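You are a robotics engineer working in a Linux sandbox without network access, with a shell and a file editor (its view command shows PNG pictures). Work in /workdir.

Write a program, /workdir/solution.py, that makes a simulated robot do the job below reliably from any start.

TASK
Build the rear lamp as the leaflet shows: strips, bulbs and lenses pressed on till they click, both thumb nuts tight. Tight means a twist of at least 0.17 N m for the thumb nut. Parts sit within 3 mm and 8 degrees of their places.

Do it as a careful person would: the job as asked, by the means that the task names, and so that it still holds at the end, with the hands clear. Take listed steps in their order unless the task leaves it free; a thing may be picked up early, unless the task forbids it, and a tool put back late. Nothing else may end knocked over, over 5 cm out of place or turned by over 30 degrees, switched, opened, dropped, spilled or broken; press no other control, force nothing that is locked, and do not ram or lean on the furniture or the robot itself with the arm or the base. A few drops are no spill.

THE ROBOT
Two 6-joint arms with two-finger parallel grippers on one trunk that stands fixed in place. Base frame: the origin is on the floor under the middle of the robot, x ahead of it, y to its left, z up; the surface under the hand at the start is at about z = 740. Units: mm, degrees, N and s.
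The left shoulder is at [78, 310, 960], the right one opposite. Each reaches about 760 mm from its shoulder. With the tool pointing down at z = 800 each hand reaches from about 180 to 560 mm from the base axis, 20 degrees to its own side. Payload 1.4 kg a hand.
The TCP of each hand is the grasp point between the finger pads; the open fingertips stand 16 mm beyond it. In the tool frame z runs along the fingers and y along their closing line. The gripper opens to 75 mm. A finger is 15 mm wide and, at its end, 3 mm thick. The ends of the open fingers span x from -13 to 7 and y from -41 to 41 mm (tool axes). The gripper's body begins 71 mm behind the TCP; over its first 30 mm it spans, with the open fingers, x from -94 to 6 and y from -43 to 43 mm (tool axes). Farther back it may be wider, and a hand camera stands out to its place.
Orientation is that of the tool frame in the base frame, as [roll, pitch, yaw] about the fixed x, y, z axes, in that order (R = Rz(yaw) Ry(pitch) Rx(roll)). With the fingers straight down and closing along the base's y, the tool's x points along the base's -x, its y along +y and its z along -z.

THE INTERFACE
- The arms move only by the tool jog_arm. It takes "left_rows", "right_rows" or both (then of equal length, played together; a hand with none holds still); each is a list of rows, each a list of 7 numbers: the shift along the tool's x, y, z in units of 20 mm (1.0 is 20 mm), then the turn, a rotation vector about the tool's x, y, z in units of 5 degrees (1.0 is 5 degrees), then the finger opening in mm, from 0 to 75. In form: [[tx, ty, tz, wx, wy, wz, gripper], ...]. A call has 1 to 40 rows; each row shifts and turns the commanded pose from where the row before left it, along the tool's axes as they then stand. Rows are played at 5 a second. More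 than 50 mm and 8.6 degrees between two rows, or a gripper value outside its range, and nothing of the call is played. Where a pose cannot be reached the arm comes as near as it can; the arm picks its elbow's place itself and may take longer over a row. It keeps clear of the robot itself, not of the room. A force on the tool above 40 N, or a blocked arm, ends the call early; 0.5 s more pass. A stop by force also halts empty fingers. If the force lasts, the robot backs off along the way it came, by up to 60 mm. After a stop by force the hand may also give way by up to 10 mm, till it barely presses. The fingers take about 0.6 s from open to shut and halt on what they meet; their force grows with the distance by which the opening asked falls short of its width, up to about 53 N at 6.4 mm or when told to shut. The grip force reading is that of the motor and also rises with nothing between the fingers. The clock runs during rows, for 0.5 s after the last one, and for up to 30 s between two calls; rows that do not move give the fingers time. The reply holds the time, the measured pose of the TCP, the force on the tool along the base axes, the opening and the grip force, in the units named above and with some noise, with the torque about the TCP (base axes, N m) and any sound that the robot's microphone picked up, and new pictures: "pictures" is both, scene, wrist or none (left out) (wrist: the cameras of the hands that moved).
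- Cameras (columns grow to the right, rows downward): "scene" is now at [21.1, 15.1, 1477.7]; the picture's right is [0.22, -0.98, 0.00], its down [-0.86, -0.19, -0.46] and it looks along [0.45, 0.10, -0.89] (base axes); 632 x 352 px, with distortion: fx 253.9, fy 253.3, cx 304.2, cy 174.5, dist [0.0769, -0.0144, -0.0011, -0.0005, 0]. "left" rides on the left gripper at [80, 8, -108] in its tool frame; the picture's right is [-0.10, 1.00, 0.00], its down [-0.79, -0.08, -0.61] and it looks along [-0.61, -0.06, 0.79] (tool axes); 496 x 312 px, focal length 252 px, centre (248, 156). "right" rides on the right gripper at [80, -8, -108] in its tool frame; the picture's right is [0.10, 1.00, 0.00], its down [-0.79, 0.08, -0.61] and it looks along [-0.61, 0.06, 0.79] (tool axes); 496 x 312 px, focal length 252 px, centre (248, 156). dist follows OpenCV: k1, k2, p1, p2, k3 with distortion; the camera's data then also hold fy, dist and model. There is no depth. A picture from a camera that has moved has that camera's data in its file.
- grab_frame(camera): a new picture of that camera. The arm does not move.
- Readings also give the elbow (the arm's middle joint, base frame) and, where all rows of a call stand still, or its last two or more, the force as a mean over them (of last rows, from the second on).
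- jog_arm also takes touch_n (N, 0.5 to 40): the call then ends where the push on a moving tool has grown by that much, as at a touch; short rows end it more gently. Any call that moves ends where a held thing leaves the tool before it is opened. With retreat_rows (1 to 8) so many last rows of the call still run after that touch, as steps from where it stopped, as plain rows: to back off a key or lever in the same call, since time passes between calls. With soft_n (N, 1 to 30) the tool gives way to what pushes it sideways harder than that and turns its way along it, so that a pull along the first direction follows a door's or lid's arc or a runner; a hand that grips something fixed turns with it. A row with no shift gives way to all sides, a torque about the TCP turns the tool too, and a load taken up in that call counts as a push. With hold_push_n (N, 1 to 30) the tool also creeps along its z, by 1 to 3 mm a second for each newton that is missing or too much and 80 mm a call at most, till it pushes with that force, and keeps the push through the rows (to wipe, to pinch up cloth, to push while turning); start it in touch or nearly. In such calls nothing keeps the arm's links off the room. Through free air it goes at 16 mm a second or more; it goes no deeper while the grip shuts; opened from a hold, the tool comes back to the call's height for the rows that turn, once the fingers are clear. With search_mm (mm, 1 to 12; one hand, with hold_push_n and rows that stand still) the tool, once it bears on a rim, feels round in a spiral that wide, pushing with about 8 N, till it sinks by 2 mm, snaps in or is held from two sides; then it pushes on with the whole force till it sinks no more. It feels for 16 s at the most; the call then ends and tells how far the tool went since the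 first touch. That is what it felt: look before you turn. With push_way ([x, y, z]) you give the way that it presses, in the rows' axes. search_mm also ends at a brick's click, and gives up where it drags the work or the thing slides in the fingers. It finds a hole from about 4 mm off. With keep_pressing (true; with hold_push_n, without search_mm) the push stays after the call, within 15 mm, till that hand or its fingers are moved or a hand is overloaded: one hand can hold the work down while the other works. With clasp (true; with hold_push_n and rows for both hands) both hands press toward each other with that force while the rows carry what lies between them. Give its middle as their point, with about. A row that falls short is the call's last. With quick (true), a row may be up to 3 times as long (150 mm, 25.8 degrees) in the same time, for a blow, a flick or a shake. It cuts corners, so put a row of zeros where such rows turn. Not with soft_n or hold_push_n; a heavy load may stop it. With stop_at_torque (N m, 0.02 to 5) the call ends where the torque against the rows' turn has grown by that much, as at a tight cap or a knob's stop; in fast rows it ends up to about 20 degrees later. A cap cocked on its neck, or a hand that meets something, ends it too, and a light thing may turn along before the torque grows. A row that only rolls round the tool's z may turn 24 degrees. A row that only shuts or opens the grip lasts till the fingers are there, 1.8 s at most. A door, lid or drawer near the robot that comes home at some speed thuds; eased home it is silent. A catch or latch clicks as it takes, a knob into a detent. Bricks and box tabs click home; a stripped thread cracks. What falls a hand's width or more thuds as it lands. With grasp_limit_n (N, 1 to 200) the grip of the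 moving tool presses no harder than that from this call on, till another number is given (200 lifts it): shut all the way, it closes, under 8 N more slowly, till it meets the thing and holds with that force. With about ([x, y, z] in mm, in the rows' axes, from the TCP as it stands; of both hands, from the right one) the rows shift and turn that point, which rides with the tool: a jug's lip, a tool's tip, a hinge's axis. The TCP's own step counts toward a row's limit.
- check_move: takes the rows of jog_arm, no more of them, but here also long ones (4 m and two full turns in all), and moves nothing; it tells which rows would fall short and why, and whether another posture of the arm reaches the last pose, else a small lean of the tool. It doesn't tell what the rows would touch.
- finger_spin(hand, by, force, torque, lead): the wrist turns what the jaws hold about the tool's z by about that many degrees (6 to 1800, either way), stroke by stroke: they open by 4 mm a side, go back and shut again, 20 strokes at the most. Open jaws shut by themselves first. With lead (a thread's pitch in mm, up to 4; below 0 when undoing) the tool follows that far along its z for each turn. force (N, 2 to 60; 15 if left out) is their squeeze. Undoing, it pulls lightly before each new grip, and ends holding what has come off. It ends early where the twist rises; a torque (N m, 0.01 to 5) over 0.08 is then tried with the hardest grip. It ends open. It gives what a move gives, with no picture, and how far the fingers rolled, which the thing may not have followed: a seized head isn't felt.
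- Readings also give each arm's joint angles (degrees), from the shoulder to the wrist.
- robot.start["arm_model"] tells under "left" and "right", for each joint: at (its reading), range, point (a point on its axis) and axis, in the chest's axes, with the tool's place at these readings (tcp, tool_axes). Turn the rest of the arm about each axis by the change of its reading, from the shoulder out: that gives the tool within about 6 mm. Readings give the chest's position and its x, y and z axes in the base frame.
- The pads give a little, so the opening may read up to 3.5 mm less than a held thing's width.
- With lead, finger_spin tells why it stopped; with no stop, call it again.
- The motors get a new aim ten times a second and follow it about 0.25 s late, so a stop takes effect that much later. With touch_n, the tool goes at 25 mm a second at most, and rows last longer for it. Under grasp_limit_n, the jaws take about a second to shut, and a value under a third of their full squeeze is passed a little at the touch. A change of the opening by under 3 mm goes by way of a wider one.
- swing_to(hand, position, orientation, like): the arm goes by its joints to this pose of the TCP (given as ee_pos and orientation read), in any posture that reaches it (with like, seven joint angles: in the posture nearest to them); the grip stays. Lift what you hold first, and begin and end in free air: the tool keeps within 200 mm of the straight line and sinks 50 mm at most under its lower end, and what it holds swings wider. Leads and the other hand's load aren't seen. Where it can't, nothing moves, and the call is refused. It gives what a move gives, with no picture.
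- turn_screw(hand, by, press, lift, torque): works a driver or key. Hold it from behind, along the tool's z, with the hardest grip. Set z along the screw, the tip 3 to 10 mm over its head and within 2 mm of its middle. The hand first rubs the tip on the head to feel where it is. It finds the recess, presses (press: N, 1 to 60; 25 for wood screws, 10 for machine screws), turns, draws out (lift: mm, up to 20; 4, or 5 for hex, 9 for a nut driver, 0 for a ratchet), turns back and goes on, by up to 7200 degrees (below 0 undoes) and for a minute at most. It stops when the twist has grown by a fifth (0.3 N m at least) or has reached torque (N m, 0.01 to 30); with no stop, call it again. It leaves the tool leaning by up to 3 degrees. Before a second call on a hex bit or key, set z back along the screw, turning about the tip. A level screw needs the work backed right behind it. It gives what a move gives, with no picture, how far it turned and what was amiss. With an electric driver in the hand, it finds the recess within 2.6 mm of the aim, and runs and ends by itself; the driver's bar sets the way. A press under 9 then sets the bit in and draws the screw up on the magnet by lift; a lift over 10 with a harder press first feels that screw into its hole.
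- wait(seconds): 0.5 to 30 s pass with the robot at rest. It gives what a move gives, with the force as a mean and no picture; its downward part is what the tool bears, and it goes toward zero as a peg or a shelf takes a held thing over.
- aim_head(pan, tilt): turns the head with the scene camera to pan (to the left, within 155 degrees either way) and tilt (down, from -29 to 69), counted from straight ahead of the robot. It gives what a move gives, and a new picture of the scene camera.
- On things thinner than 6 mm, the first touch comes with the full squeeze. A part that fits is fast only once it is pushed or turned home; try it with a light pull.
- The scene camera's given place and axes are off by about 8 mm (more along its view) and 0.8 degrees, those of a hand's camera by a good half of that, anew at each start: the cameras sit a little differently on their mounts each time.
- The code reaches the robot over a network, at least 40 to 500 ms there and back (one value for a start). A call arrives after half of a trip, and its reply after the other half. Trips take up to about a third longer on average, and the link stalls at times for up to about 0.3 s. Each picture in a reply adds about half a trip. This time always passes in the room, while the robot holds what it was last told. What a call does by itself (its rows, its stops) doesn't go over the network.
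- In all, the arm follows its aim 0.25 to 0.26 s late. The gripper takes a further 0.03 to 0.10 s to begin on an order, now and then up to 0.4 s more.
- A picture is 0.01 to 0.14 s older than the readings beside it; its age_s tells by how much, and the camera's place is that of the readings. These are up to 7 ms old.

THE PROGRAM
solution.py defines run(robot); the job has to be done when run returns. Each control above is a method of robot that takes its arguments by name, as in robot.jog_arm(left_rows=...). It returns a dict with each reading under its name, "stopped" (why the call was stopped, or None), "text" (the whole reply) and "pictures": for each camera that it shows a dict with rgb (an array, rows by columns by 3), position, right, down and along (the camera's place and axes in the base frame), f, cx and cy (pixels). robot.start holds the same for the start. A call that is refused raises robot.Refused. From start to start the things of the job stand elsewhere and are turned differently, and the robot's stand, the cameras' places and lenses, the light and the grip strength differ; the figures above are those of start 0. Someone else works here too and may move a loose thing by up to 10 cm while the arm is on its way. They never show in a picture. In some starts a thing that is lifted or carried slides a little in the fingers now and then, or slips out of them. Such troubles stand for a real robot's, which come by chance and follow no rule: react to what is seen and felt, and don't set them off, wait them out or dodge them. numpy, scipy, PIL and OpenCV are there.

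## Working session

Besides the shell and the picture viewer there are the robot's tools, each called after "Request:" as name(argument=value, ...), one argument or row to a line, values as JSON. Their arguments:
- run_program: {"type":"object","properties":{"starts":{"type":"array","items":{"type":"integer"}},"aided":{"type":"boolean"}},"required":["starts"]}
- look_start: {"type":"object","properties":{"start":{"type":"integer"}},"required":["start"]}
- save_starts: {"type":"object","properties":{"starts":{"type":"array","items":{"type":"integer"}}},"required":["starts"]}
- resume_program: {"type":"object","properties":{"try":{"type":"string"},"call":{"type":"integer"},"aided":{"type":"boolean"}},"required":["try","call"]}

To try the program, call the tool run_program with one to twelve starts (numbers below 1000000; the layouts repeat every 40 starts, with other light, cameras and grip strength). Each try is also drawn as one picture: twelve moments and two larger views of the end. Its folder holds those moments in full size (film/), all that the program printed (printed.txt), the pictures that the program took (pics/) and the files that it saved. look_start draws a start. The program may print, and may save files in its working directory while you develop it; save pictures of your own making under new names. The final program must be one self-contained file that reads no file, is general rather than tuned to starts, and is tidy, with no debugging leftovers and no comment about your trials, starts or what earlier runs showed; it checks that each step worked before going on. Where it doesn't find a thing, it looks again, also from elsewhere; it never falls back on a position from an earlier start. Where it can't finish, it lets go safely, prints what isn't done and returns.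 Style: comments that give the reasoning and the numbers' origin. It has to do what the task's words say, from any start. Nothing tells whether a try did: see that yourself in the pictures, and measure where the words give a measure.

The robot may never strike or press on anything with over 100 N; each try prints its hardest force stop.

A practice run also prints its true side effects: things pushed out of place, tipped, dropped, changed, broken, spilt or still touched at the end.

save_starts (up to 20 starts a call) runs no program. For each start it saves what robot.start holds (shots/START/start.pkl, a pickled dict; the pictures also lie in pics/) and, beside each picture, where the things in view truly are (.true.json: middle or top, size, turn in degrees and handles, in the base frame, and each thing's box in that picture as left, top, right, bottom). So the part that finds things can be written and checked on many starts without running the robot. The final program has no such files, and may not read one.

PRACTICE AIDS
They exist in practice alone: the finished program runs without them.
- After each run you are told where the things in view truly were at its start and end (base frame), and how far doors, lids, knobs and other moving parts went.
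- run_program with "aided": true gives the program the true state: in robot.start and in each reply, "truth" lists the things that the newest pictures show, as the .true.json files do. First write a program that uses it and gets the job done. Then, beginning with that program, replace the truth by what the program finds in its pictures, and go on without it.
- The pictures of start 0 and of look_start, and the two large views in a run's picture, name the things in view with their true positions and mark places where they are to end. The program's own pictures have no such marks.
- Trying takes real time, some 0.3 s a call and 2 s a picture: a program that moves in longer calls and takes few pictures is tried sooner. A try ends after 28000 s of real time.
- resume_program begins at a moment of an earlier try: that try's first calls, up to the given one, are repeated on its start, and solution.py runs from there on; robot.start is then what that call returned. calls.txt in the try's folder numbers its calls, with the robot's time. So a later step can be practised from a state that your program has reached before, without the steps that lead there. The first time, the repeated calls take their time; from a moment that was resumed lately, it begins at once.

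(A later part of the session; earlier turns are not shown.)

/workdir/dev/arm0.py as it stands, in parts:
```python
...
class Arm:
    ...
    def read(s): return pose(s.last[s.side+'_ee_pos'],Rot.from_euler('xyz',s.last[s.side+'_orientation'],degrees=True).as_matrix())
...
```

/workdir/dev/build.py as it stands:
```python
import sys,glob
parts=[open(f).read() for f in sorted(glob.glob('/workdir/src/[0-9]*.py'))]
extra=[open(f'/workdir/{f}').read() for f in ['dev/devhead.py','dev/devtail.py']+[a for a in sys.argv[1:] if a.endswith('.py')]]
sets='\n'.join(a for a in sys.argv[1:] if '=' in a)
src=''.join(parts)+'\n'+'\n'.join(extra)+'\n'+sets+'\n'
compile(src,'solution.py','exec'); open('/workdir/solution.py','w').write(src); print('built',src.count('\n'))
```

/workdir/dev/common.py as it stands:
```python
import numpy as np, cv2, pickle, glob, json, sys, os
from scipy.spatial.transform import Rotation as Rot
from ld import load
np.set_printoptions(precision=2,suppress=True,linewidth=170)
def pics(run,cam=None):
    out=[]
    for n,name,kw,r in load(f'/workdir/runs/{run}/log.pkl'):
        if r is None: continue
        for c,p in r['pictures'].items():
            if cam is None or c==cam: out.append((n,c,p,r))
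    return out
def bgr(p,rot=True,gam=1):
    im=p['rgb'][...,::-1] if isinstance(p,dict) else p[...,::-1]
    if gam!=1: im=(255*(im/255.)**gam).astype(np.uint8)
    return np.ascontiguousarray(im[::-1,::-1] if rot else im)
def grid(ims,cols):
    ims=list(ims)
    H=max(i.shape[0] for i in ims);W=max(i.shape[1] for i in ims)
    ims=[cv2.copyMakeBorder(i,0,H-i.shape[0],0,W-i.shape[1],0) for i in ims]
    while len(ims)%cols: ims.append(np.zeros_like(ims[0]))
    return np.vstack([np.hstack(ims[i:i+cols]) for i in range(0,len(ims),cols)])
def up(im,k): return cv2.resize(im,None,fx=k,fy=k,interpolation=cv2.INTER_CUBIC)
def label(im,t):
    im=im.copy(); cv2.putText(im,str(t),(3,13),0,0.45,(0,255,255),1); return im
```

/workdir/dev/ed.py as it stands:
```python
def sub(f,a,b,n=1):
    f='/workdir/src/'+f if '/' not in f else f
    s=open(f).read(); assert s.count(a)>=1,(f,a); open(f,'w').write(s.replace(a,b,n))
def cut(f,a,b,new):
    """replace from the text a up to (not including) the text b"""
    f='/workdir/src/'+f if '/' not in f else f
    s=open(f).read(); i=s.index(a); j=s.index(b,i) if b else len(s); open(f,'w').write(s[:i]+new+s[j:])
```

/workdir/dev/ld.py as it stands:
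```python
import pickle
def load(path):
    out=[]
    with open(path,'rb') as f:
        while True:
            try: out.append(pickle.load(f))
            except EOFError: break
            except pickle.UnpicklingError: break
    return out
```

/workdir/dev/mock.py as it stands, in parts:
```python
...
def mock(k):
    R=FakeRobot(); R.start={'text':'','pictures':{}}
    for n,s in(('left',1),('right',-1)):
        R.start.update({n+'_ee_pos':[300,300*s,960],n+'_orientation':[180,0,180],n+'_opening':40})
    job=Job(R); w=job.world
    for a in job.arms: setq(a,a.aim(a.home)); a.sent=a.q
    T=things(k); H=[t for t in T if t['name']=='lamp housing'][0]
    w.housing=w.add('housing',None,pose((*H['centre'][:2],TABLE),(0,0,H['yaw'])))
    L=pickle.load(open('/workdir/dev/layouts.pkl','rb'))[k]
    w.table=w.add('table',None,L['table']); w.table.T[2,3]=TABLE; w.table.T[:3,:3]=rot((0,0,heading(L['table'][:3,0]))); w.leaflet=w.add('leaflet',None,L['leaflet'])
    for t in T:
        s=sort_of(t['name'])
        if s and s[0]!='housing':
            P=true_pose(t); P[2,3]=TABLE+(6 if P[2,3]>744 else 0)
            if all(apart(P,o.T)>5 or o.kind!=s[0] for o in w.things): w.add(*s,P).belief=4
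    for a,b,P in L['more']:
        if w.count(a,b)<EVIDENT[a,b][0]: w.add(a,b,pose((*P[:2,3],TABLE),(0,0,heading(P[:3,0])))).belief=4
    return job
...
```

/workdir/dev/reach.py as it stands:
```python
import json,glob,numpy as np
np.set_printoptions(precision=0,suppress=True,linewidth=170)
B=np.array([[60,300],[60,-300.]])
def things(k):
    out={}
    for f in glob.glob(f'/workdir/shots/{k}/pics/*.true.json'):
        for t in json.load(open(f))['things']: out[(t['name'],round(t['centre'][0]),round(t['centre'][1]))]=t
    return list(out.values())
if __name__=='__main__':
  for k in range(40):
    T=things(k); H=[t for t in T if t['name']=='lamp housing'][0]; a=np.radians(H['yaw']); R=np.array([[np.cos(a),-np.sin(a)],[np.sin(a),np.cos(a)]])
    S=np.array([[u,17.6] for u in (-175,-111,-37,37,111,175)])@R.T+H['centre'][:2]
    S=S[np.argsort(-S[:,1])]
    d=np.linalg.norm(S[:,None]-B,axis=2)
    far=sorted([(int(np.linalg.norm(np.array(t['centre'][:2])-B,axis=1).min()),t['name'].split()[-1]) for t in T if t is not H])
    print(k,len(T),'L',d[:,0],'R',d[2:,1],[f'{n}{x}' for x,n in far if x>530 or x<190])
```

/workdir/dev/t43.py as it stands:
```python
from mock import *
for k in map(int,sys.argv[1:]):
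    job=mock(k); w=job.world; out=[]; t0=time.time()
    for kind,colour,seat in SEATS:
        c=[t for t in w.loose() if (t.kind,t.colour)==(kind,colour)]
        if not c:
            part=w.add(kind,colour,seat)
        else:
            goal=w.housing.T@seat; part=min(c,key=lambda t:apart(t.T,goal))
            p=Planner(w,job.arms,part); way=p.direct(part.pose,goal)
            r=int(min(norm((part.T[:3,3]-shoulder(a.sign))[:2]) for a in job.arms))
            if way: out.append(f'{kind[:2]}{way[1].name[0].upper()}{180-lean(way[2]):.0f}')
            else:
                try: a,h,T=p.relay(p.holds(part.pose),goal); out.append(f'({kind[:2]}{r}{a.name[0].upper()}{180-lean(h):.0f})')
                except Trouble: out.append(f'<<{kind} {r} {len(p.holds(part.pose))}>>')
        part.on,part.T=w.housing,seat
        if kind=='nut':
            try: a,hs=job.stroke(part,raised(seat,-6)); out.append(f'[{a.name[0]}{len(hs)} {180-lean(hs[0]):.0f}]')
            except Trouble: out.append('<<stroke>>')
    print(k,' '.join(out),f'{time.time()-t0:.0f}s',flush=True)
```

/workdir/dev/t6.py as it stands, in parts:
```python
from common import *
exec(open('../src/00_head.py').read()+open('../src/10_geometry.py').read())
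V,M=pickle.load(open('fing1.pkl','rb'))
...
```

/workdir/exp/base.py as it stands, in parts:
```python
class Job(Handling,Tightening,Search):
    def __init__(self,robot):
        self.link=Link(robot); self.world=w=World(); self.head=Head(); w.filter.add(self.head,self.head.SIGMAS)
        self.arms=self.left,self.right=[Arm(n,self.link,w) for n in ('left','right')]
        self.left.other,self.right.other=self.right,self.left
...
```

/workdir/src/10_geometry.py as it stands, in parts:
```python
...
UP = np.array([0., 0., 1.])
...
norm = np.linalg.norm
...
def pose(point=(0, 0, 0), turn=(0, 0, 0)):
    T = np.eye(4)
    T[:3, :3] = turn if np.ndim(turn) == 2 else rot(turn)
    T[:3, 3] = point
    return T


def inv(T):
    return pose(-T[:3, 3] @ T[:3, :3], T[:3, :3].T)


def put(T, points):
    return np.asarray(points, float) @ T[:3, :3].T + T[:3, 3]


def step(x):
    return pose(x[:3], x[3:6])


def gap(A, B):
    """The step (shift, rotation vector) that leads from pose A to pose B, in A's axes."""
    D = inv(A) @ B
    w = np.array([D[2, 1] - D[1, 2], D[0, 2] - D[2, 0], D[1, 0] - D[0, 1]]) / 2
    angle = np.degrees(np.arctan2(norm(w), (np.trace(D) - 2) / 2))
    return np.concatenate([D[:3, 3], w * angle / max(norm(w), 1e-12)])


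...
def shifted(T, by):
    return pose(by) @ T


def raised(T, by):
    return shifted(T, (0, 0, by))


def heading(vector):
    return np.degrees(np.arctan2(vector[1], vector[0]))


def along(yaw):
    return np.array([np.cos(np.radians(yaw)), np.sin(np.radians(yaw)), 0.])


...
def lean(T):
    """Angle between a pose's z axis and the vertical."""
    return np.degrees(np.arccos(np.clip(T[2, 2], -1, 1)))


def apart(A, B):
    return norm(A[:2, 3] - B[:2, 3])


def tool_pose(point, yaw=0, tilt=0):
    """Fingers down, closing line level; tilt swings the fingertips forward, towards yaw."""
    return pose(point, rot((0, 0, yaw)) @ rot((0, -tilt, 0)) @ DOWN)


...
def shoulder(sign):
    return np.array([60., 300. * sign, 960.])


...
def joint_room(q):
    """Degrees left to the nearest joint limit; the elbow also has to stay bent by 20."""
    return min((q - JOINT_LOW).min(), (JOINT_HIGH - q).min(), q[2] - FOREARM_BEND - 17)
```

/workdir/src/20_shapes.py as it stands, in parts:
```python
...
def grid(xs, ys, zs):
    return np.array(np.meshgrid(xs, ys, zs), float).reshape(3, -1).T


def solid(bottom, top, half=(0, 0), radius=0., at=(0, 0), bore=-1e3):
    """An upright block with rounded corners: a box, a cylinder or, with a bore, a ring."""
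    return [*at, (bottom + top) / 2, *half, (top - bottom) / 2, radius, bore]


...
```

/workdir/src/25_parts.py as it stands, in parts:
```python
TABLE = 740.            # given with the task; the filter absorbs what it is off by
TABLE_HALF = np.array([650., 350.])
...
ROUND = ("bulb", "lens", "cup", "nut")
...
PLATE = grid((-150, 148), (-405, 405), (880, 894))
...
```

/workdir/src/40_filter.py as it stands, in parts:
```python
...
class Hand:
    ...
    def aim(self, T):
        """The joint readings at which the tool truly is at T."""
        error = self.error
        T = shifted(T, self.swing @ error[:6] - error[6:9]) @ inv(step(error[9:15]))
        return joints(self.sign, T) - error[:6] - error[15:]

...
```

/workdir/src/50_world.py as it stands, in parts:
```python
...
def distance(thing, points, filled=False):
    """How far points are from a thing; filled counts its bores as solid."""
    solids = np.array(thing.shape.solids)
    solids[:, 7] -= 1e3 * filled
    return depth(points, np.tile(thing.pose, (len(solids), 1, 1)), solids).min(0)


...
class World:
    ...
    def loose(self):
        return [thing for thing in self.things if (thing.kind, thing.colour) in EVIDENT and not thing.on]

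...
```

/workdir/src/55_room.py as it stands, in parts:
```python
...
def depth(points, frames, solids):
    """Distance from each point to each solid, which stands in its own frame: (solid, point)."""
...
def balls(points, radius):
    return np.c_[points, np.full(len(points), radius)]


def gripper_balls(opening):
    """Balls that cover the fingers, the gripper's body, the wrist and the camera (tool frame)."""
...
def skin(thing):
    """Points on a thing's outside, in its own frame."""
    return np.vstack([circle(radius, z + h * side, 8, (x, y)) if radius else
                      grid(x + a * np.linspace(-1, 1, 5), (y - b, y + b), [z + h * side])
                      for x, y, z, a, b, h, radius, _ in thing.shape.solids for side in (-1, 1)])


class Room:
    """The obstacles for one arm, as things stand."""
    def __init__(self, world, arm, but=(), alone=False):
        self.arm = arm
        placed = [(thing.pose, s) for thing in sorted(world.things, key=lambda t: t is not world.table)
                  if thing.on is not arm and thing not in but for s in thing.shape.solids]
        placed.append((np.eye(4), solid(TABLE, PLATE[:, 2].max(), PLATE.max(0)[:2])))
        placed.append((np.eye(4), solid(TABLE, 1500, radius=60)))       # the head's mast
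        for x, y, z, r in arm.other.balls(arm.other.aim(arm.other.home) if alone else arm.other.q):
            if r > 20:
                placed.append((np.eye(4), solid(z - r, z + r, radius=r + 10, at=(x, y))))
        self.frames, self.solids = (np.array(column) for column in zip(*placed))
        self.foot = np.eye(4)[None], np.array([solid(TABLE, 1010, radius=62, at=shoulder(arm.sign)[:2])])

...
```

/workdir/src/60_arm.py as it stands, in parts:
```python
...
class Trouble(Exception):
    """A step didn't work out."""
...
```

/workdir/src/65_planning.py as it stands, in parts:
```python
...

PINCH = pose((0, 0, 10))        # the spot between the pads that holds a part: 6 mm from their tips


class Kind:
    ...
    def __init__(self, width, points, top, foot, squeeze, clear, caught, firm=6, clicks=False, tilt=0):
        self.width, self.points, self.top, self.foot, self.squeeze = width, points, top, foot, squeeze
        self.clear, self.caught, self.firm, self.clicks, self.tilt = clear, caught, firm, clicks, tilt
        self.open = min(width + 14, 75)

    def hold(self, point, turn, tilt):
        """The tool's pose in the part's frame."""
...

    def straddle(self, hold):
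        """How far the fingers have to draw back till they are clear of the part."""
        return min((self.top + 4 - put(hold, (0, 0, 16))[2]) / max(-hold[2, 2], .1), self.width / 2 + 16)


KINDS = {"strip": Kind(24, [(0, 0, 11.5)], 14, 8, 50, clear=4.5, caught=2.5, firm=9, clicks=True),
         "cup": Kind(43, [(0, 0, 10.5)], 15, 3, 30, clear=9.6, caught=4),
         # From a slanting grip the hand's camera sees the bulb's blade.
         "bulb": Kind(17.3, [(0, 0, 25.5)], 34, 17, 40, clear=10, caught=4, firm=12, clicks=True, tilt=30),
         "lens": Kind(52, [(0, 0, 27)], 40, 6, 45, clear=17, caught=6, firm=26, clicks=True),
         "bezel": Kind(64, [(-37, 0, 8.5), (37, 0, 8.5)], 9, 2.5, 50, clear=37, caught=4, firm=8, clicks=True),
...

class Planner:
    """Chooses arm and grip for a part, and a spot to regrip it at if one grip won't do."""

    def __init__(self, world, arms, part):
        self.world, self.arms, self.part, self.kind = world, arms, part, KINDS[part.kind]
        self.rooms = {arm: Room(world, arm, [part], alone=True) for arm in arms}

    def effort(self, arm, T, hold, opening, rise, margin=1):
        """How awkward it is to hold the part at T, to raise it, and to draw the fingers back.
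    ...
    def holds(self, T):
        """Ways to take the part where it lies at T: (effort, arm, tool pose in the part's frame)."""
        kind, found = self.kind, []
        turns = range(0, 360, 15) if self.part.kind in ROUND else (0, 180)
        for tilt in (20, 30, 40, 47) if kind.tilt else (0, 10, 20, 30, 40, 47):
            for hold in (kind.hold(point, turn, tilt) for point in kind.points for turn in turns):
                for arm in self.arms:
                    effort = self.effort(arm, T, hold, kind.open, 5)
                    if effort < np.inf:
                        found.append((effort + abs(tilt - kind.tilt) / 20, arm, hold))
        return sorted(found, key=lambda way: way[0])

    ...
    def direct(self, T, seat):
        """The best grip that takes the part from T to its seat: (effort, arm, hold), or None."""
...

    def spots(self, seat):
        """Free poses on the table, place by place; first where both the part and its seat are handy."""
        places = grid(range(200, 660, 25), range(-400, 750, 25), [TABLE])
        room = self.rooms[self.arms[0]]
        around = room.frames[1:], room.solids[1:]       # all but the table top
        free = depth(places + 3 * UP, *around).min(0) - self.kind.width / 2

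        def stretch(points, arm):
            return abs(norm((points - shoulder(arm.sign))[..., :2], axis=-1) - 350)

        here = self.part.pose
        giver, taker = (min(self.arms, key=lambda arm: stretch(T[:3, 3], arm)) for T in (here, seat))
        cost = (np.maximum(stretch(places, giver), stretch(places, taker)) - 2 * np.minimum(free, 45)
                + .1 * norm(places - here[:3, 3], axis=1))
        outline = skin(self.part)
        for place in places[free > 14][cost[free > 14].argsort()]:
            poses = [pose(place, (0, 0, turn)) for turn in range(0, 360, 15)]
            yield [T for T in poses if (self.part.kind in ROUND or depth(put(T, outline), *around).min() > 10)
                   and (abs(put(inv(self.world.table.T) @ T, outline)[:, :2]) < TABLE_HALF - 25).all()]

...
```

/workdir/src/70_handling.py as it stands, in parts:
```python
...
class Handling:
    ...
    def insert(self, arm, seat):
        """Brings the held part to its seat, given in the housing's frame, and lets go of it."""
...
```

```bash
cd /workdir; cat /tmp/a.txt /tmp/b.txt | cut -c1-170; ps aux | grep t43 | head
```

```text
0 stL0 stR0 cuL10 cuL30 cuR30 cuL10 buL30 buL30 buL30 buR30 leL0 leL30 leL0 leL10 beL0 nuL10 [l30 0] [l29 10] 12s
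1 <<strip 534 0>> stR20 cuL10 cuL10 cuL0 buL30 buL30 buR40 buL30 leL0 leL30 leL0 beL0 nuL0 [l30 0] nuL20 [l30 0] 11s
2 stL0 cuL10 cuL10 cuL40 cuL47 buL30 buL30 buL30 buL30 leL10 leL10 leL0 <<lens 720 0>> beL0 nuL10 [l30 0] [l30 0] 10s
3 stL30 cuL20 cuL30 cuL10 (cu299R0) buR30 buL30 buL30 buL30 leL10 leL40 leL0 leL10 beL0 nuR20 [l19 20] [l30 0] 13s
4 stL0 stL0 cuL0 cuL10 cuR40 cuR20 buL40 buL30 buL30 buL30 leL0 leL0 leL30 beL0 nuL10 [l30 0] nuR20 [l31 0] 12s
5 stL10 cuL0 cuL10 cuL0 cuR30 buL30 buL30 buL30 buL30 leL0 leL0 leL30 leL0 beL0 nuL30 [l31 0] [l31 0] 12s
6 stL0 cuL0 cuL47 cuL10 buL30 buL30 (bu654R47) buL47 leL20 leL47 leL0 leL20 beL0 nuL20 [l30 0] nuL20 [l29 10] 10s
7 stL0 cuL20 cuL0 cuR47 cuL30 buL30 buL40 buR47 buL30 leL40 leL30 leL0 leL10 beL0 nuL40 [l30 0] nuL10 [l29 10] 10s
8 stL0 stR0 cuL0 cuR40 cuR30 cuL10 buL40 buL40 buR30 buR30 leL0 leL40 leL30 leL20 beL0 (nu318R0) [l30 0] [r29 10] 10s
9 stL0 cuL10 cuL30 cuL0 cuR10 buL30 buL30 buL30 buL30 leL30 leL0 leL0 leL0 beL0 nuL40 [l30 0] [r30 0] 11s
10 stL30 stL20 cuL10 cuL20 cuL0 cuR30 buL40 buL30 buL30 buR30 leL0 leL0 leL0 leL10 beL0 nuL10 [l31 0] [l30 0] 12s
11 stL0 cuL0 cuL0 cuL20 cuR20 buL30 buL30 buL30 buR30 leL0 leL10 leL30 leL0 beL0 nuL40 [l30 0] [l31 0] 11s
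12 stL20 stL0 cuL0 cuL30 cuL40 cuL20 buL30 buL30 buL30 buL40 leL40 leL30 leL10 leL10 beL0 nuL0 [l30 0] [l30 0] 11s
13 stL30 cuL20 cuR20 cuL40 cuL47 buL30 buR40 buR30 buR47 leL30 leL0 leL0 leL0 beL0 nuR0 [r30 0] [l30 0] 10s
14 stL0 stL30 cuL0 cuL0 cuR20 cuL30 buL40 buL30 buR30 buL30 leL10 leL0 leL0 leL0 beL0 nuL20 [l31 0] [l30 0] 14s
15 stL0 cuL10 cuR40 cuR30 cuL30 buL30 buL40 buR30 buR30 leL0 leL30 leL20 leL30 beL0 nuL20 [l31 0] [r20 20] 9s
16 stL0 cuL10 cuL40 cuR30 buL47 buL30 buL30 buL30 leL0 leL0 leL10 leL20 beL0 nuL47 [l30 0] nuR20 [r22 20] 9s
17 stL0 <<strip 206 0>> cuL0 cuL30 cuL10 cuR20 buL30 buR40 buL30 leL10 leL10 leL0 leL0 beL0 nuL0 [l30 0] nuL0 [l30 0] 13s
18 stL0 stR10 cuL20 cuL0 cuR30 cuL10 buL30 buL30 buL30 buR30 leL10 leL0 leL10 leL10 beL0 (nu498R10) [l30 0] [l30 10] 13s
19 stL0 cuL20 cuR40 <<cup 721 0>> cuR20 buL30 buR40 buR40 buR30 leL30 leL0 leL10 leL47 beL0 nuL0 [l30 0] [r29 10] 8s
20 stL0 stR0 cuL0 cuL30 cuL20 cuL0 buL30 buL30 buR47 buR30 leL0 leL0 leL0 beL0 nuL0 [l31 0] nuL0 [l30 0] 12s
21 <<strip 580 0>> cuL0 cuL40 cuL0 cuL0 buL30 buL30 buL30 leL40 leL10 leL0 leL0 beL0 nuL20 [l31 0] nuL20 [l30 0] 12s
22 stL0 cuL30 cuL20 cuL47 cuR20 (bu369R30) buL30 buR30 buR30 leL0 leL0 leL30 leL40 beL0 nuL40 [l30 0] [r29 10] 10s
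23 stL0 <<strip 590 0>> cuL10 cuR40 cuR30 cuL0 buL30 buL30 buR30 buR30 leL30 leL20 leL0 leL0 beL0 nuL10 [l31 0] [r30 0] 13s
24 stL0 stR0 cuL0 cuR30 cuL20 cuL10 buL30 buL30 buR30 buR30 leL10 leL0 leL0 leL30 beL0 (nu548R20) [l30 0] [r31 0] 13s
25 stL0 <<strip 652 0>> cuL30 <<cup 705 0>> cuL10 cuL47 buL30 buL30 buL30 buL30 leL20 leL40 leL0 leL20 beL0 nuL20 [l29 10] nuL10 [l29 10] 10s
26 stL0 stR0 cuL0 cuL30 cuL30 cuR10 buL47 buL30 buR30 buL30 leL0 leL0 leL0 leL10 beL0 (nu529R20) [l31 0] [r31 0] 13s
27 stL0 cuL0 cuL0 cuR20 cuR10 buL30 buL30 buL30 buL40 leL0 leL0 leL0 leL0 <<bezel 202 0>> nuL47 [l31 0] [l30 0] 14s
28 stL10 stL0 cuL0 cuL0 buL30 buL30 buL30 buL30 leL0 leL0 leL0 leL0 <<bezel 127 0>> nuL0 [l30 0] nuL40 [l31 0] 11s
29 stL0 cuL10 cuL0 cuR20 cuL10 buR47 buL30 <<bulb 669 0>> buL30 leL0 leL0 leL0 leL40 beL0 (nu379R0) [l30 0] [r30 0] 13s
30 stL0 stR0 cuL0 cuL0 cuR20 cuR0 buL30 buL30 leL0 leL0 leL0 leL0 beL0 nuL10 [l31 0] nuR0 [l30 0] 13s
31 cuL0 cuL20 <<cup 681 0>> cuR30 (bu520R30) buL30 buL30 buL30 leL10 leL0 leL20 leL10 beL0 nuL20 [l30 0] nuR20 [l30 0] 13s
32 cuL10 cuL10 cuR20 cuR10 buL40 buL30 buL30 buL40 leL0 leL0 leL0 leL0 beL0 nuL0 [l30 0] nuR0 [r30 0] 15s
33 stL0 stL0 cuL0 cuL30 cuL20 cuL10 buL30 buL30 buL30 buR40 leL10 leL10 leL0 leL0 beL0 <<nut 710 0>> [l30 0] [l30 0] 12s
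34 stL0 cuL20 cuL30 cuL40 cuL30 buL30 buL40 buL30 buL30 leL20 leL0 leL40 leL0 beL0 nuL30 [l30 0] [l29 10] 10s
35 stL0 stR0 cuL0 cuL0 cuR20 cuR0 buL30 buR30 buL30 <<bulb 593 0>> leL20 leL0 leL0 leL0 beL0 (nu300R0) [l31 0] [l30 0] 14s
36 stL0 stL10 cuL30 cuL20 cuL10 cuL30 buL30 buL30 buL30 buR30 <<lens 743 0>> leL30 leL0 leL10 beL0 nuL0 [l30 0] [l30 0] 10s
37 stL0 stR10 cuL0 cuL30 cuL30 cuR20 buL30 buL30 buL30 buL30 leL47 leL0 leL0 leL0 beL0 nuL30 [l30 0] nuR10 [l29 10] 12s
38 stL0 stL10 cuL10 cuR47 cuR30 cuL20 buL30 buL30 buL40 buL30 leL20 leL0 leL0 leL0 beL0 nuL30 [l30 0] [l29 10] 11s
agent     6043  0.0  0.0   4320  2684 ?        S    04:26   0:00 grep t43
```

```bash
cd /workdir; pkill -f t43.py; python - <<'E'
import sys; sys.path.insert(0,'/workdir/dev')
from ed import *
sub('10_geometry.py','''the elbow also has to stay bent by 20."""''','''the elbow also has to stay bent by 10."""''')
sub('10_geometry.py','FOREARM_BEND - 17','FOREARM_BEND - 10')
sub('65_planning.py','''PINCH = pose((0, 0, 10))        # the spot between the pads that holds a part: 6 mm from their tips
''','''PINCH = pose((0, 0, 10))        # the spot between the pads that holds a part: 6 mm from their tips
NIP = pose((3, 0, 14))          # the farthest spot that still holds a part which lies on the table
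''')
sub('65_planning.py','''    def straddle(self, hold):''','''    def nip(self, short, turn, tilt):
        """A hold at full stretch, short of the part's middle, and as low as the hand's camera allows."""
        T = tool_pose((*(-short * along(turn))[:2], 0), turn, tilt) @ inv(NIP)
        body = gripper_balls(0)
        T = raised(T, 2.5 - (put(T, body[:, :3])[:, 2] - body[:, 3]).min())
        return raised(T, max(self.top - 14 - (T @ NIP)[2, 3], 0))

    def straddle(self, hold):''')
sub('65_planning.py','''    def __init__(self, world, arms, part):
        self.world, self.arms, self.part, self.kind = world, arms, part, KINDS[part.kind]
        self.rooms = {arm: Room(world, arm, [part], alone=True) for arm in arms}
''','''    def __init__(self, world, arms, part, but=()):
        self.world, self.arms, self.part, self.kind = world, arms, part, KINDS[part.kind]
        self.rooms = {arm: Room(world, arm, [part, *but], alone=True) for arm in arms}
        room = self.rooms[arms[0]]
        self.around = room.frames[1:], room.solids[1:]      # all but the table top
''')
cut('65_planning.py','    def spots(self, seat):','','''    def leeway(self, T):
        """How far the part, lying at T, is from other things and from the table's edge."""
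        outline = put(T, skin(self.part))
        edge = (TABLE_HALF - abs(put(inv(self.world.table.T), outline)[:, :2])).min()
        return min(depth(outline, *self.around).min(), edge - 5)

    def spots(self, seat):
        """Free poses on the table, place by place; first where both the part and its seat are handy."""
        places = grid(range(200, 660, 25), range(-400, 750, 25), [TABLE])
        free = depth(places + 3 * UP, *self.around).min(0) - self.kind.width / 2
        here = self.part.pose
        giver, taker = (min(self.arms, key=lambda arm: stretch(T[:3, 3], arm)) for T in (here, seat))
        cost = (np.maximum(stretch(places, giver), stretch(places, taker)) - 2 * np.minimum(free, 45)
                + .1 * norm(places - here[:3, 3], axis=1))
        for place in places[free > 14][cost[free > 14].argsort()]:
            poses = [pose(place, (0, 0, turn)) for turn in range(0, 360, 15)]
            yield [T for T in poses if self.leeway(T) > 10]

    def relay(self, ways, seat, suits):
        """A grip out of ways, and a pose on the table that it leads to and that suits."""
        tries = 40
        for poses, _ in zip(self.spots(seat), range(80)):
            for _, arm, hold in ways[:4]:
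                efforts = [self.effort(arm, T, hold, self.kind.width + 8, 20) for T in poses]
                for i in np.argsort(efforts)[:1 if self.part.round else 4]:
                    if efforts[i] < np.inf and (tries := tries - 1) > 0 and suits(poses[i]):
                        return arm, hold, poses[i]
        raise Trouble(f"no place found to set the {self.part} down")

    def slides(self, arm):
        """Grips that are only good for sliding the part: doubt, hold, and the part's pose once they shut.

        A round part is nipped at full stretch. The bezel is taken by any ring, from any side.
        A strip is taken askew; the jaws turn it square to themselves.
        """
        kind, T = self.kind, self.part.pose
        if self.part.kind in ROUND:
            outwards = heading(T[:3, 3] - shoulder(arm.sign)) - heading(T[:3, 0])
            for share, aside, tilt in grid((-.05, .05, .12, .19), (0, -10, 10, -25, 25), range(42, 68, 2)):
                hold = kind.nip(share * kind.width, outwards + aside, tilt)
                if (hold @ NIP)[2, 3] < kind.top - 2.5 - .1 * kind.top * (kind.top > 20):
                    yield 15 * share + (hold @ NIP)[2, 3] / kind.top, hold, T
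            return
        strip = self.part.kind == "strip"
        for u, skew, tilt in grid((0, -20, 20) if strip else (-37, 37, -111, 111),
                                  (0, -20, 20, -40, 40) + (-56, 56) * strip, (0, 10, 20, 30, 40, 47, 52)):
            turned = pose((u, 0, 0), (0, 0, skew)) @ pose((-u, 0, 0))
            for turn in (0, 180):
                hold = turned @ kind.hold((u, 0, kind.points[0][2]), turn, tilt)
                fingers = put(T @ hold, gripper_balls(75)[:, :3])
                if distance(self.part, fingers).min() > 2.5:
                    yield abs(u) / 100 + abs(skew) / 40 + tilt / 40, hold, T @ turned if strip else T

    def drag(self):
        """A way to slide the part to where it can be picked up: arm, hold, the pose in it, the goal. Or None."""
        T, kind = self.part.pose, self.kind
        ways = [(doubt + self.effort(arm, T, hold, kind.wide, 3, .5), arm, hold, gripped)
                for arm in self.arms for doubt, hold, gripped in self.slides(arm)]
        shifts = [far * along(way) for far in (10, 30, 60, 90, 130) for way in range(0, 360, 20)]
        tries = 25
        for effort, arm, hold, gripped in sorted(ways, key=lambda way: way[0])[:12]:
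            if effort == np.inf or min(self.leeway(T @ step(gap(T, gripped) * i / 4)) for i in range(5)) < 0:
                continue
            held = inv(gripped) @ T @ hold
            for shift in sorted(shifts, key=lambda shift: stretch(T[:3, 3] + shift, arm) + .4 * norm(shift)):
                path = [shifted(gripped, shift * share) for share in np.linspace(1, 0, int(norm(shift) / 12) + 2)[:-1]]
                if (all(self.leeway(P) > min(6, self.leeway(gripped) - 1) for P in path)
                        and all(self.effort(arm, P, held, kind.width + 8, 3, .5) < np.inf for P in path)
                        and (tries := tries - 1) > 0 and len(self.holds(path[0])) > self.part.round):
                    return arm, hold, gripped, path[0]
        return None
''')
sub('65_planning.py','''class Planner:''','''def stretch(points, arm):
    """How far points lie from the middle of an arm's reach."""
    return abs(norm((points - shoulder(arm.sign))[..., :2], axis=-1) - 350)


class Planner:''')
sub('65_planning.py','''        self.open = min(width + 14, 75)
''','''        self.open = min(width + 14, 75)
        self.wide = 75 if width == 24 else self.open
''')
sub('/workdir/dev/t43.py','''                try: a,h,T=p.relay(p.holds(part.pose),goal); out.append(f'({kind[:2]}{r}{a.name[0].upper()}{180-lean(h):.0f})')
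''','''                try:
                    if not p.holds(part.pose):
                        d=p.drag()
                        if not d: raise Trouble
                        out.append(f'{{{kind} {r} {d[0].name[0]} t{180-lean(d[1]):.0f} nip{(d[1]@NIP)[:3,3].round()} turn{gap(part.T,d[2])[5]:.0f} by{apart(d[2],d[3]):.0f}}}'); part.T=d[3]
                    if not p.direct(part.pose,goal): a,h,T=p.relay(p.holds(part.pose),goal,lambda T:p.direct(T,goal)); out.append(f'({kind[:2]}{r}{a.name[0].upper()}{180-lean(h):.0f})')
''')
E
python dev/build.py exp/base.py; export OMP_NUM_THREADS=1; (timeout 280 python dev/t43.py 1 2 17 19 21 23 25 > /tmp/a.txt & timeout 280 python dev/t43.py 27 28 29 31 33 35 36 > /tmp/b.txt; wait); cat /tmp/a.txt /tmp/b.txt | grep -o "^[0-9]* \|<<[^>]*>>\|{[^}]*}\|([^)]*)\| [0-9]*s$" | tr '\n' ' '
```

```text
built 1947
1  {strip 534 l t0 nip[-3. -1. 10.] turn20 by90}  12s 2  {lens 720 l t60 nip[ 0. -3. 26.] turn0 by130}  11s 17  <<strip 206 0>>  13s 19  {cup 721 l t56 nip[-4. -4. 10.] turn0 by130}  9s 21  {strip 580 l t30 nip[ 0. -0. 11.] turn-40 by130}  12s 23  {strip 590 r t47 nip[ 1. -0. 12.] turn-20 by60}  12s 25  {strip 652 l t47 nip[ 1.  0. 12.] turn20 by130} {cup 705 l t56 nip[-2.  1. 10.] turn0 by130}  11s 27  {bezel 202 r t52 nip[36. -0.  6.] turn0 by130}  13s 28  <<bezel 127 0>>  10s 29  {bulb 669 r t58 nip[-0. -1. 20.] turn0 by130} (nu379R0)  15s 31  (bu520R30)  13s 33  {nut 710 l t56 nip[-1.  0. 10.] turn0 by60}  11s 35  <<bulb 593 0>> (nu300R0)  15s 36  {lens 743 l t64 nip[ 1. -6. 32.] turn0 by130}  10s 
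```

```bash
cd /workdir; cat > dev/t45.py <<'E'
from mock import *
def why(p,arm,T,hold,o):
    q=arm.aim(T@hold); room=p.rooms[arm]; body=arm.balls(q,o,True)
    D=depth(body[:,:3],room.frames,room.solids)-body[:,3]; i,j=np.unravel_index(D.argmin(),D.shape)
    hand=body[9:]; foot=(depth(hand[:, :3], *room.foot) - hand[:, 3]).min()
    return f'{arm.name[0]} t{180-lean(hold):.0f} room {joint_room(q):.0f} q{q.round()} clr {D.min():.0f} solid{room.solids[i][2:7].round()} ball{j}/{len(body)} {body[j].round()} foot {foot:.0f}'
for k,kind in ((17,'strip'),(27,'bezel'),(28,'bezel')):
    job=mock(k); w=job.world
    if kind=='bezel': w.things=[t for t in w.things if t.kind in('table','leaflet','housing','bezel','nut')]
    part=min([t for t in w.loose() if t.kind==kind],key=lambda t:t.T[0,3]); print(k,part.T[:3,3],heading(part.T[:3,0]))
    p=Planner(w,job.arms,part); K=p.kind
    for arm in job.arms:
      for pt in K.points:
        for turn in (0,180):
            for tilt in (0,20,40):
                h=K.hold(pt,turn,tilt)
                if joint_room(arm.aim(part.T@h))>-10: print(pt[0],turn,why(p,arm,part.T,h,K.open))
E
OMP_NUM_THREADS=1 python dev/t45.py; python dev/map.py 17 27 28
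```

```text
17 [ 198. -146.  740.] 72.44461951113622
0 180 l t0 room 27 q[ 76.  65.  53.  61.  90. -32.] clr -28 solid[817. 148. 405.  77.   0.] ball108/120 [ 140. -210.  851.   20.] foot 313
0 180 l t20 room 59 q[ 71.  48.  87.  29.  78. -34.] clr -17 solid[817. 148. 405.  77.   0.] ball108/120 [ 151. -173.  874.   20.] foot 284
0 180 l t40 room 63 q[ 66.  40. 110.  -2.  65. -34.] clr -4 solid[817. 148. 405.  77.   0.] ball108/120 [ 164. -133.  881.   20.] foot 267
0 0 r t0 room 34 q[ 52.  18. 141.  21.  90. -20.] clr -6 solid[817. 148. 405.  77.   0.] ball117/120 [ 154. -224.  882.   12.] foot 47
0 0 r t20 room 16 q[ 46.   4. 159.  -1.  81. -25.] clr -18 solid[817. 148. 405.  77.   0.] ball117/120 [ 142. -260.  846.   12.] foot 18
0 0 r t40 room -1 q[ 34.   1. 176. -31.  67. -31.] clr -25 solid[817. 148. 405.  77.   0.] ball117/120 [ 135. -283.  799.   12.] foot 3
27 [200. 154. 740.] -87.0
-37 0 l t0 room 25 q[ 47.  13. 150.  16.  90. -40.] clr -16 solid[817. 148. 405.  77.   0.] ball104/120 [148. 182. 822.  16.] foot 44
-37 0 l t20 room 12 q[ 33.   1. 163.   3.  74. -52.] clr -17 solid[817. 148. 405.  77.   0.] ball104/120 [147. 208. 822.  16.] foot 40
-37 0 l t40 room 4 q[ 12.   3. 171.  -6.  52. -70.] clr -19 solid[817. 148. 405.  77.   0.] ball104/120 [145. 231. 812.  16.] foot 32
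-37 180 l t0 room -1 q[ 26.   3. 163.  13.  90. 119.] clr -19 solid[817. 148. 405.  77.   0.] ball51/120 [145. 236. 823.  16.] foot 21
37 0 l t0 room 40 q[ 58.  23. 135.  22.  90. -29.] clr -12 solid[817. 148. 405.  77.   0.] ball104/120 [152. 108. 822.  16.] foot 80
37 0 l t20 room 22 q[ 49.  10. 153.   1.  78. -36.] clr -14 solid[817. 148. 405.  77.   0.] ball104/120 [150. 134. 822.  16.] foot 57
37 0 l t40 room 8 q[ 37.   9. 167. -25.  60. -42.] clr -15 solid[817. 148. 405.  77.   0.] ball104/120 [149. 157. 812.  16.] foot 47
-37 180 r t0 room -10 q[ 76.  86.  14.  80.  90. -17.] clr -23 solid[817. 148. 405.  77.   0.] ball51/120 [141. 220. 821.  16.] foot 331
-37 180 r t20 room 49 q[ 74.  56.  72.  32.  83. -18.] clr -17 solid[817. 148. 405.  77.   0.] ball51/120 [147. 208. 836.  16.] foot 312
-37 180 r t40 room 73 q[ 71.  45. 102.  -5.  76. -17.] clr -16 solid[817. 148. 405.  77.   0.] ball51/120 [148. 178. 839.  16.] foot 290
37 180 r t0 room 34 q[ 73.  60.  66.  54.  90. -20.] clr -15 solid[817. 148. 405.  77.   0.] ball51/120 [149. 162. 822.  16.] foot 279
37 180 r t20 room 68 q[ 70.  43.  98.  20.  82. -22.] clr -14 solid[817. 148. 405.  77.   0.] ball51/120 [150. 134. 836.  16.] foot 245
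37 180 r t40 room 53 q[ 67.  35. 122. -14.  73. -21.] clr -12 solid[817. 148. 405.  77.   0.] ball51/120 [152. 104. 839.  16.] foot 224
28 [161. 378. 740.] -47.0
-37 0 l t0 room 7 q[-35.  -1. 168.  13.  90. -82.] clr -55 solid[817. 148. 405.  77.   0.] ball104/120 [103. 366. 822.  16.] foot -1
-37 0 l t20 room 8 q[ -62.   -0.  164.   23.   71. -110.] clr -52 solid[817. 148. 405.  77.   0.] ball102/120 [112. 356. 836.  16.] foot -1
-37 180 l t0 room 10 q[-72.   2. 165.  13.  90.  61.] clr -46 solid[817. 148. 405.  77.   0.] ball53/120 [ 95. 375. 822.  16.] foot 5
-37 180 l t20 room 7 q[-46.  -5. 168.  15. 110.  87.] clr -52 solid[817. 148. 405.  77.   0.] ball53/120 [112. 356. 822.  16.] foot -1
-37 180 l t40 room -1 q[-20.  11. 162.  26. 126. 119.] clr -58 solid[817. 148. 405.  77.   0.] ball51/120 [106. 363. 839.  16.] foot -1
37 0 l t0 room 13 q[ -7.   5. 162.  13.  90. -54.] clr -29 solid[817. 148. 405.  77.   0.] ball118/120 [130. 394. 882.  18.] foot 16
37 0 l t20 room 7 q[-30.  -5. 168.  12.  71. -76.] clr -28 solid[817. 148. 405.  77.   0.] ball104/120 [136. 331. 822.  16.] foot 4
37 0 l t40 room 10 q[ -57.    7.  165.   19.   51. -108.] clr -45 solid[817. 148. 405.  77.   0.] ball110/120 [123. 366. 832.  20.] foot -1
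37 180 l t0 room 7 q[-41.  -1. 168.  13.  90.  92.] clr -47 solid[817. 148. 405.  77.   0.] ball51/120 [117. 352. 822.  16.] foot -1
37 180 l t20 room -2 q[-15.   3. 162.  25. 108. 120.] clr -35 solid[817. 148. 405.  77.   0.] ball57/120 [133. 356. 868.  20.] foot 4
-37 180 r t0 room -10 q[ 86.  87.  14.  79.  90. -47.] clr -88 solid[817. 148. 405.  77.   0.] ball51/120 [ 54. 203. 812.  16.] foot 366
-37 180 r t20 room -10 q[ 83.  86.  14.  67.  75. -49.] clr -84 solid[817. 148. 405.  77.   0.] ball52/120 [ 80. 227. 820.  16.] foot 401
-37 180 r t40 room -10 q[ 79.  88.  14.  52.  59. -47.] clr -74 solid[817. 148. 405.  77.   0.] ball51/120 [ 88. 273. 836.  16.] foot 441
37 0 r t0 room -10 q[ 76.  86.  14.  80.  90. 123.] clr -40 solid[817. 148. 405.  77.   0.] ball114/120 [124. 291. 864.  16.] foot 405
37 180 r t0 room -10 q[ 82.  87.  14.  80.  90. -51.] clr -77 solid[817. 148. 405.  77.   0.] ball57/120 [ 85. 230. 837.  20.] foot 374
37 180 r t20 room -10 q[ 78.  86.  14.  69.  74. -54.] clr -53 solid[817. 148. 405.  77.   0.] ball57/120 [111. 256. 861.  20.] foot 407
37 180 r t40 room -10 q[ 73.  88.  14.  56.  56. -53.] clr -23 solid[817. 148. 405.  77.   0.] ball51/120 [141. 256. 837.  16.] foot 443
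```

View /workdir/v/a.png

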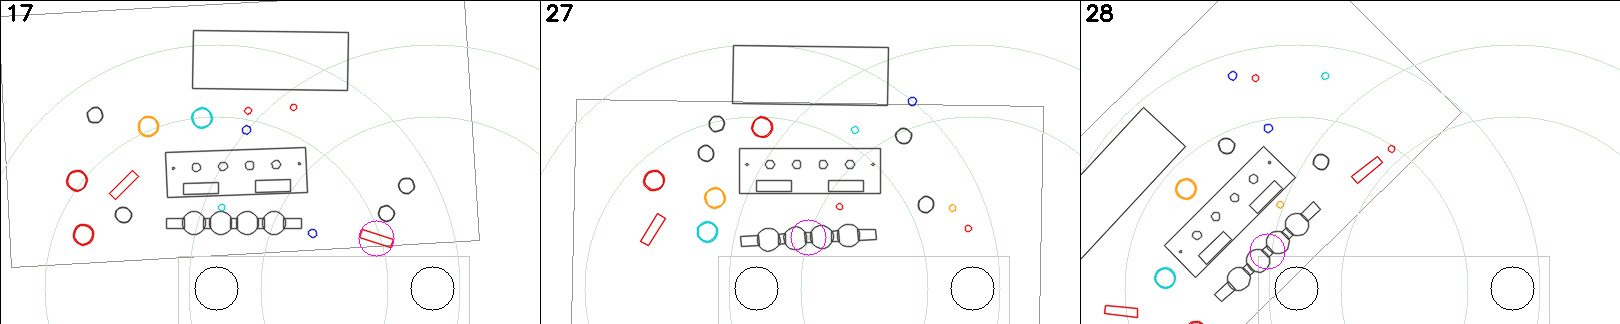

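```bash
cd /workdir; ls shots/28/pics; python - <<'E'
import sys; sys.path.insert(0,'dev')
from common import *
a=cv2.imread(glob.glob('shots/28/pics/*scene.png')[0]); b=cv2.imread(glob.glob('shots/28/pics/*left.png')[0])
ims=[a,b]
# hand pictures that look back at the stand
best=[]
for run in ('006_start41','006_start47','019_start0'):
    for n,c,p,r in pics(run):
        if c!='scene':
            v=np.array([100,0,820])-p['position']; best.append((v@p['along']/np.linalg.norm(v),run,n,c,p))
best.sort(key=lambda b:-b[0])
for s,run,n,c,p in best[:4]: print(round(s,2),run,n,c,p['position']); ims.append(bgr(p,False,.6))
cv2.imwrite('v/a.png',grid(ims,2))
E
```

```text
000_left.json
000_left.png
000_left.true.json
000_right.json
000_right.png
000_right.true.json
000_scene.json
000_scene.png
000_scene.true.json
0.89 006_start41 45 right [ 157.2 -150.  1053.3]
0.88 006_start47 45 right [ 160.5 -151.4 1052.6]
0.8 006_start41 18 left [184.4 158.6 934.3]
0.8 006_start41 19 left [184.4 158.6 934.3]
```

View /workdir/v/a.png

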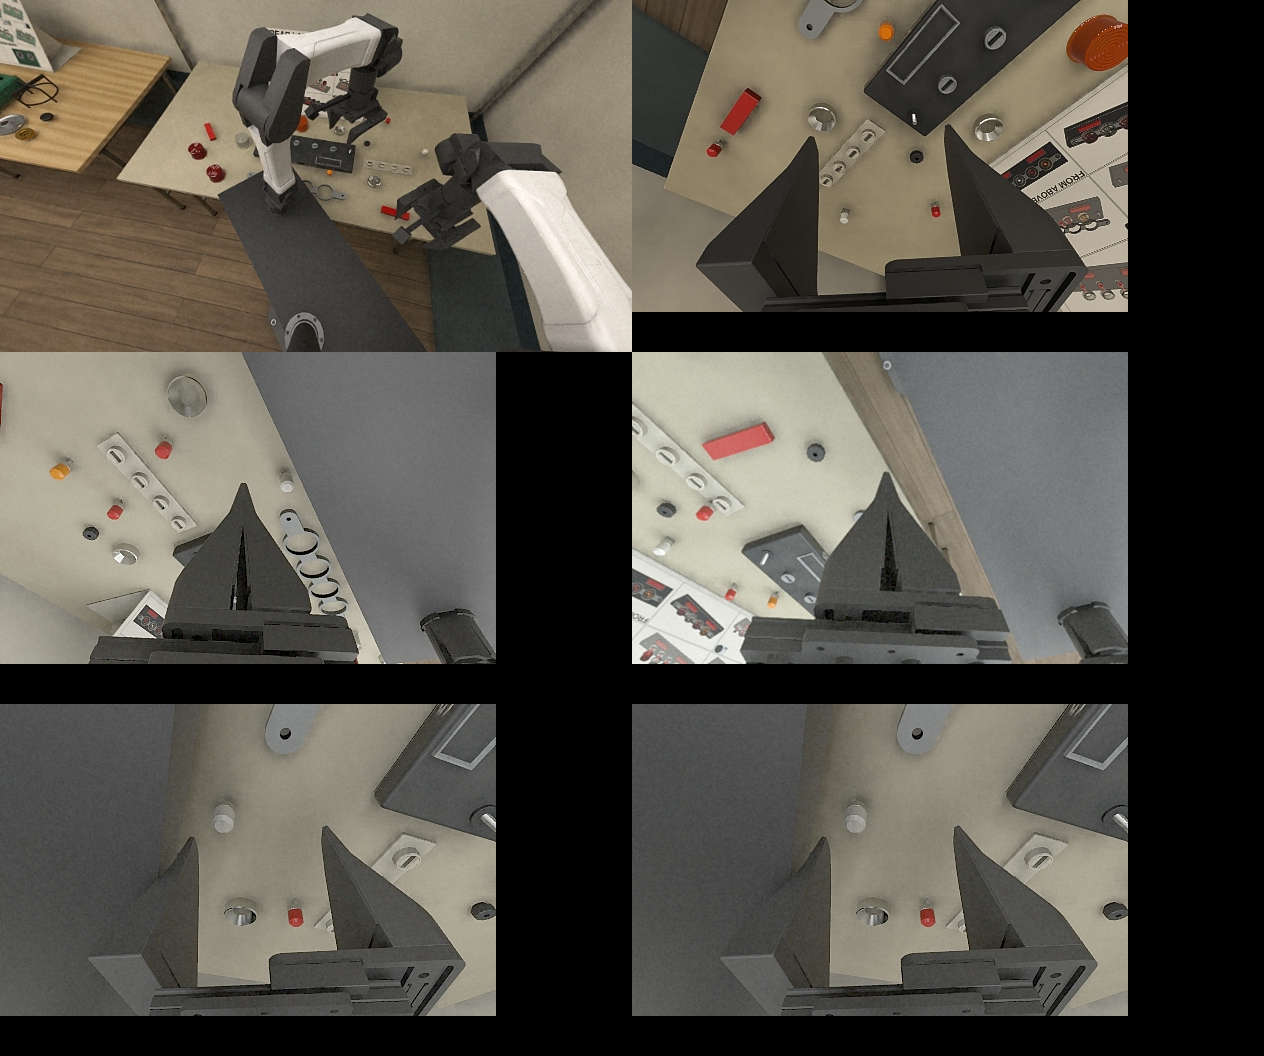

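```bash
cd /workdir; python - <<'E'
import sys; sys.path.insert(0,'/workdir/dev')
from ed import *
sub('55_room.py','''        placed.append((np.eye(4), solid(TABLE, PLATE[:, 2].max(), PLATE.max(0)[:2])))
''','''        placed.append((np.eye(4), solid(PLATE[:, 2].min() - 12, PLATE[:, 2].max(), PLATE.max(0)[:2])))
        placed.append((np.eye(4), solid(TABLE + 60, PLATE[:, 2].max(), (110, 300))))    # what bears the plate
''')
sub('65_planning.py','''        turns = range(0, 360, 15) if self.part.kind in ROUND else (0, 180)
''','''        turns = {"strip": (0, 180), "bezel": (-36, -18, 0, 18, 36, 144, 162, 180, 198, 216)}.get(
            self.part.kind, range(0, 360, 15))
''')
sub('65_planning.py','''        return min(depth(outline, *self.around).min(), edge - 5)''','''        return min(depth(outline, *self.around).min(), edge + brink)''')
sub('65_planning.py','''    def leeway(self, T):
        """How far the part, lying at T, is from other things and from the table's edge."""''','''    def leeway(self, T, brink=-15):
        """How far the part, lying at T, is from other things, and from a line brink beyond the table's edge."""''')
sub('65_planning.py','''min(self.leeway(T @ step(gap(T, gripped) * i / 4)) for i in range(5)) < 0''','''min(self.leeway(T @ step(gap(T, gripped) * i / 4), 20) for i in range(5)) < 0''')
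sub('65_planning.py','''self.leeway(P) > min(6, self.leeway(gripped) - 1)''','''self.leeway(P, 0) > min(6, self.leeway(gripped, 0) - 1)''')
E
python - <<'E'
import pickle,numpy as np
L=pickle.load(open('/workdir/dev/layouts.pkl','rb'))
for k,d in((27,255),(35,255),(39,0)):
    T=L[k]['table']; T[:3,3]+=T[:3,1]*d
L[39]['leaflet'][:3,3]+=L[39]['table'][:3,1]*270
pickle.dump(L,open('/workdir/dev/layouts.pkl','wb'))
E
python dev/build.py exp/base.py; export OMP_NUM_THREADS=1; (timeout 280 python dev/t43.py 17 35 39 > /tmp/a.txt & timeout 280 python dev/t43.py 27 28 > /tmp/b.txt; wait); cat /tmp/a.txt /tmp/b.txt
cat > dev/t46.py <<'E'
from mock import *
exec(open('dev/t45.py').read().split('for k,kind')[0].split('\n',1)[1])
for k,kind in ((17,'strip'),(28,'bezel')):
    job=mock(k); w=job.world
    if kind=='bezel': w.things=[t for t in w.things if t.kind in('table','leaflet','housing','bezel','nut')]
    part=min([t for t in w.loose() if t.kind==kind],key=lambda t:t.T[0,3]); p=Planner(w,job.arms,part); T=part.T
    ways=[(d+p.effort(a,T,h,p.kind.wide,3,.5),a,h,g) for a in job.arms for d,h,g in p.slides(a)]
    ways=sorted([x for x in ways if x[0]<99],key=lambda x:x[0]); print(k,len(ways),p.leeway(T,0),p.leeway(T,99))
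    for e,a,h,g in ways[:6]: print(round(e,1),(h@PINCH)[:2,3].round(),round(heading(h[:3,1])),why(p,a,T,h,75)[:90],round(p.leeway(g,20)))
E
python dev/t46.py
```

```text
built 1949
17 stL0 {strip 206 l t52 nip[-1.  0. 12.] turn0 by130} cuL0 cuL30 cuL10 cuR20 buL30 buR40 buL30 leL10 leL10 leL0 leL0 beL0 nuL0 [l30 0] nuL0 [l30 0] 14s
35 stL0 stR0 cuL0 cuL0 cuR20 cuR0 buL30 buR30 buL30 buR40 leL20 leL0 leL0 leL0 beL0 (nu300R0) [l31 0] [l30 0] 16s
39 stL0 cuL0 cuL10 cuR40 cuL20 buL30 buL30 buL30 buL30 leL20 leL0 leL0 leL0 beL10 nuL40 [l30 0] [l30 0] 11s
27 stL0 cuL0 cuL0 cuR20 cuR0 buL30 buL30 buL30 buL30 leL0 leL0 leL0 leL0 beR47 nuL47 [l31 0] [l30 0] 13s
28 stL10 stL0 cuL0 cuL0 buL30 buL30 buL30 buL30 leL0 leL0 leL0 leL0 {bezel 127 l t0 nip[108.   0.   4.] turn0 by90} nuL0 [l30 0] nuL30 [l31 0] 11s
17 42 -4.63750133775892 41.03828491295393
2.0 [0. 0.] -90 l t52 room 55 q[ 63.  40. 120. -22.  57. -31.] clr 4 solid[881. 148. 405.  13.   0.] ball1 15
2.1 [20.  0.] -90 l t47 room 55 q[ 62.  37. 120. -14.  59. -34.] clr 7 solid[881. 148. 405.  13.   0.] ball1 15
2.2 [20.  0.] -90 l t40 room 61 q[ 64.  37. 114.  -3.  64. -36.] clr 2 solid[881. 148. 405.  13.   0.] ball1 15
2.2 [20.  0.] -90 l t52 room 52 q[ 61.  38. 123. -23.  55. -33.] clr 4 solid[ 8.  0.  0.  8. 12.] ball115/12 15
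2.6 [0. 0.] -110 l t40 room 53 q[ 64.  44.  99.  16.  55. -57.] clr 3 solid[881. 148. 405.  13.   0.] ball1 4
2.6 [-0.  0.] -110 l t47 room 46 q[ 62.  44. 103.   9.  48. -57.] clr 8 solid[-25. 650. 350.  25.   0.] ball9 4
28 22 57.59481732755448 57.59481732755448
2.1 [111.   0.] 90 l t0 room 25 q[ 10.  14. 150.  17.  90. -37.] clr 2 solid[-25. 650. 350.  25.   0.] ball9/ 58
2.8 [111.   0.] 70 l t0 room 23 q[ 13.  12. 152.  16.  90. -54.] clr 2 solid[-25. 650. 350.  25.   0.] ball9/ 58
3.2 [111.  -0.] 70 l t10 room 18 q[  5.   6. 157.  12.  81. -62.] clr 2 solid[-25. 650. 350.  25.   0.] ball9 58
3.4 [111.   0.] -110 l t0 room 15 q[-13.   6. 160.  14.  90. 100.] clr 2 solid[-25. 650. 350.  25.   0.] ball9/ 58
3.5 [111.   0.] 50 l t0 room 20 q[ 15.  10. 155.  15.  90. -72.] clr 2 solid[-25. 650. 350.  25.   0.] ball9/ 58
3.6 [111.  -0.] 70 l t20 room 15 q[ -5.   4. 160.  10.  71. -71.] clr 3 solid[-25. 650. 350.  25.   0.] ball9 58
```

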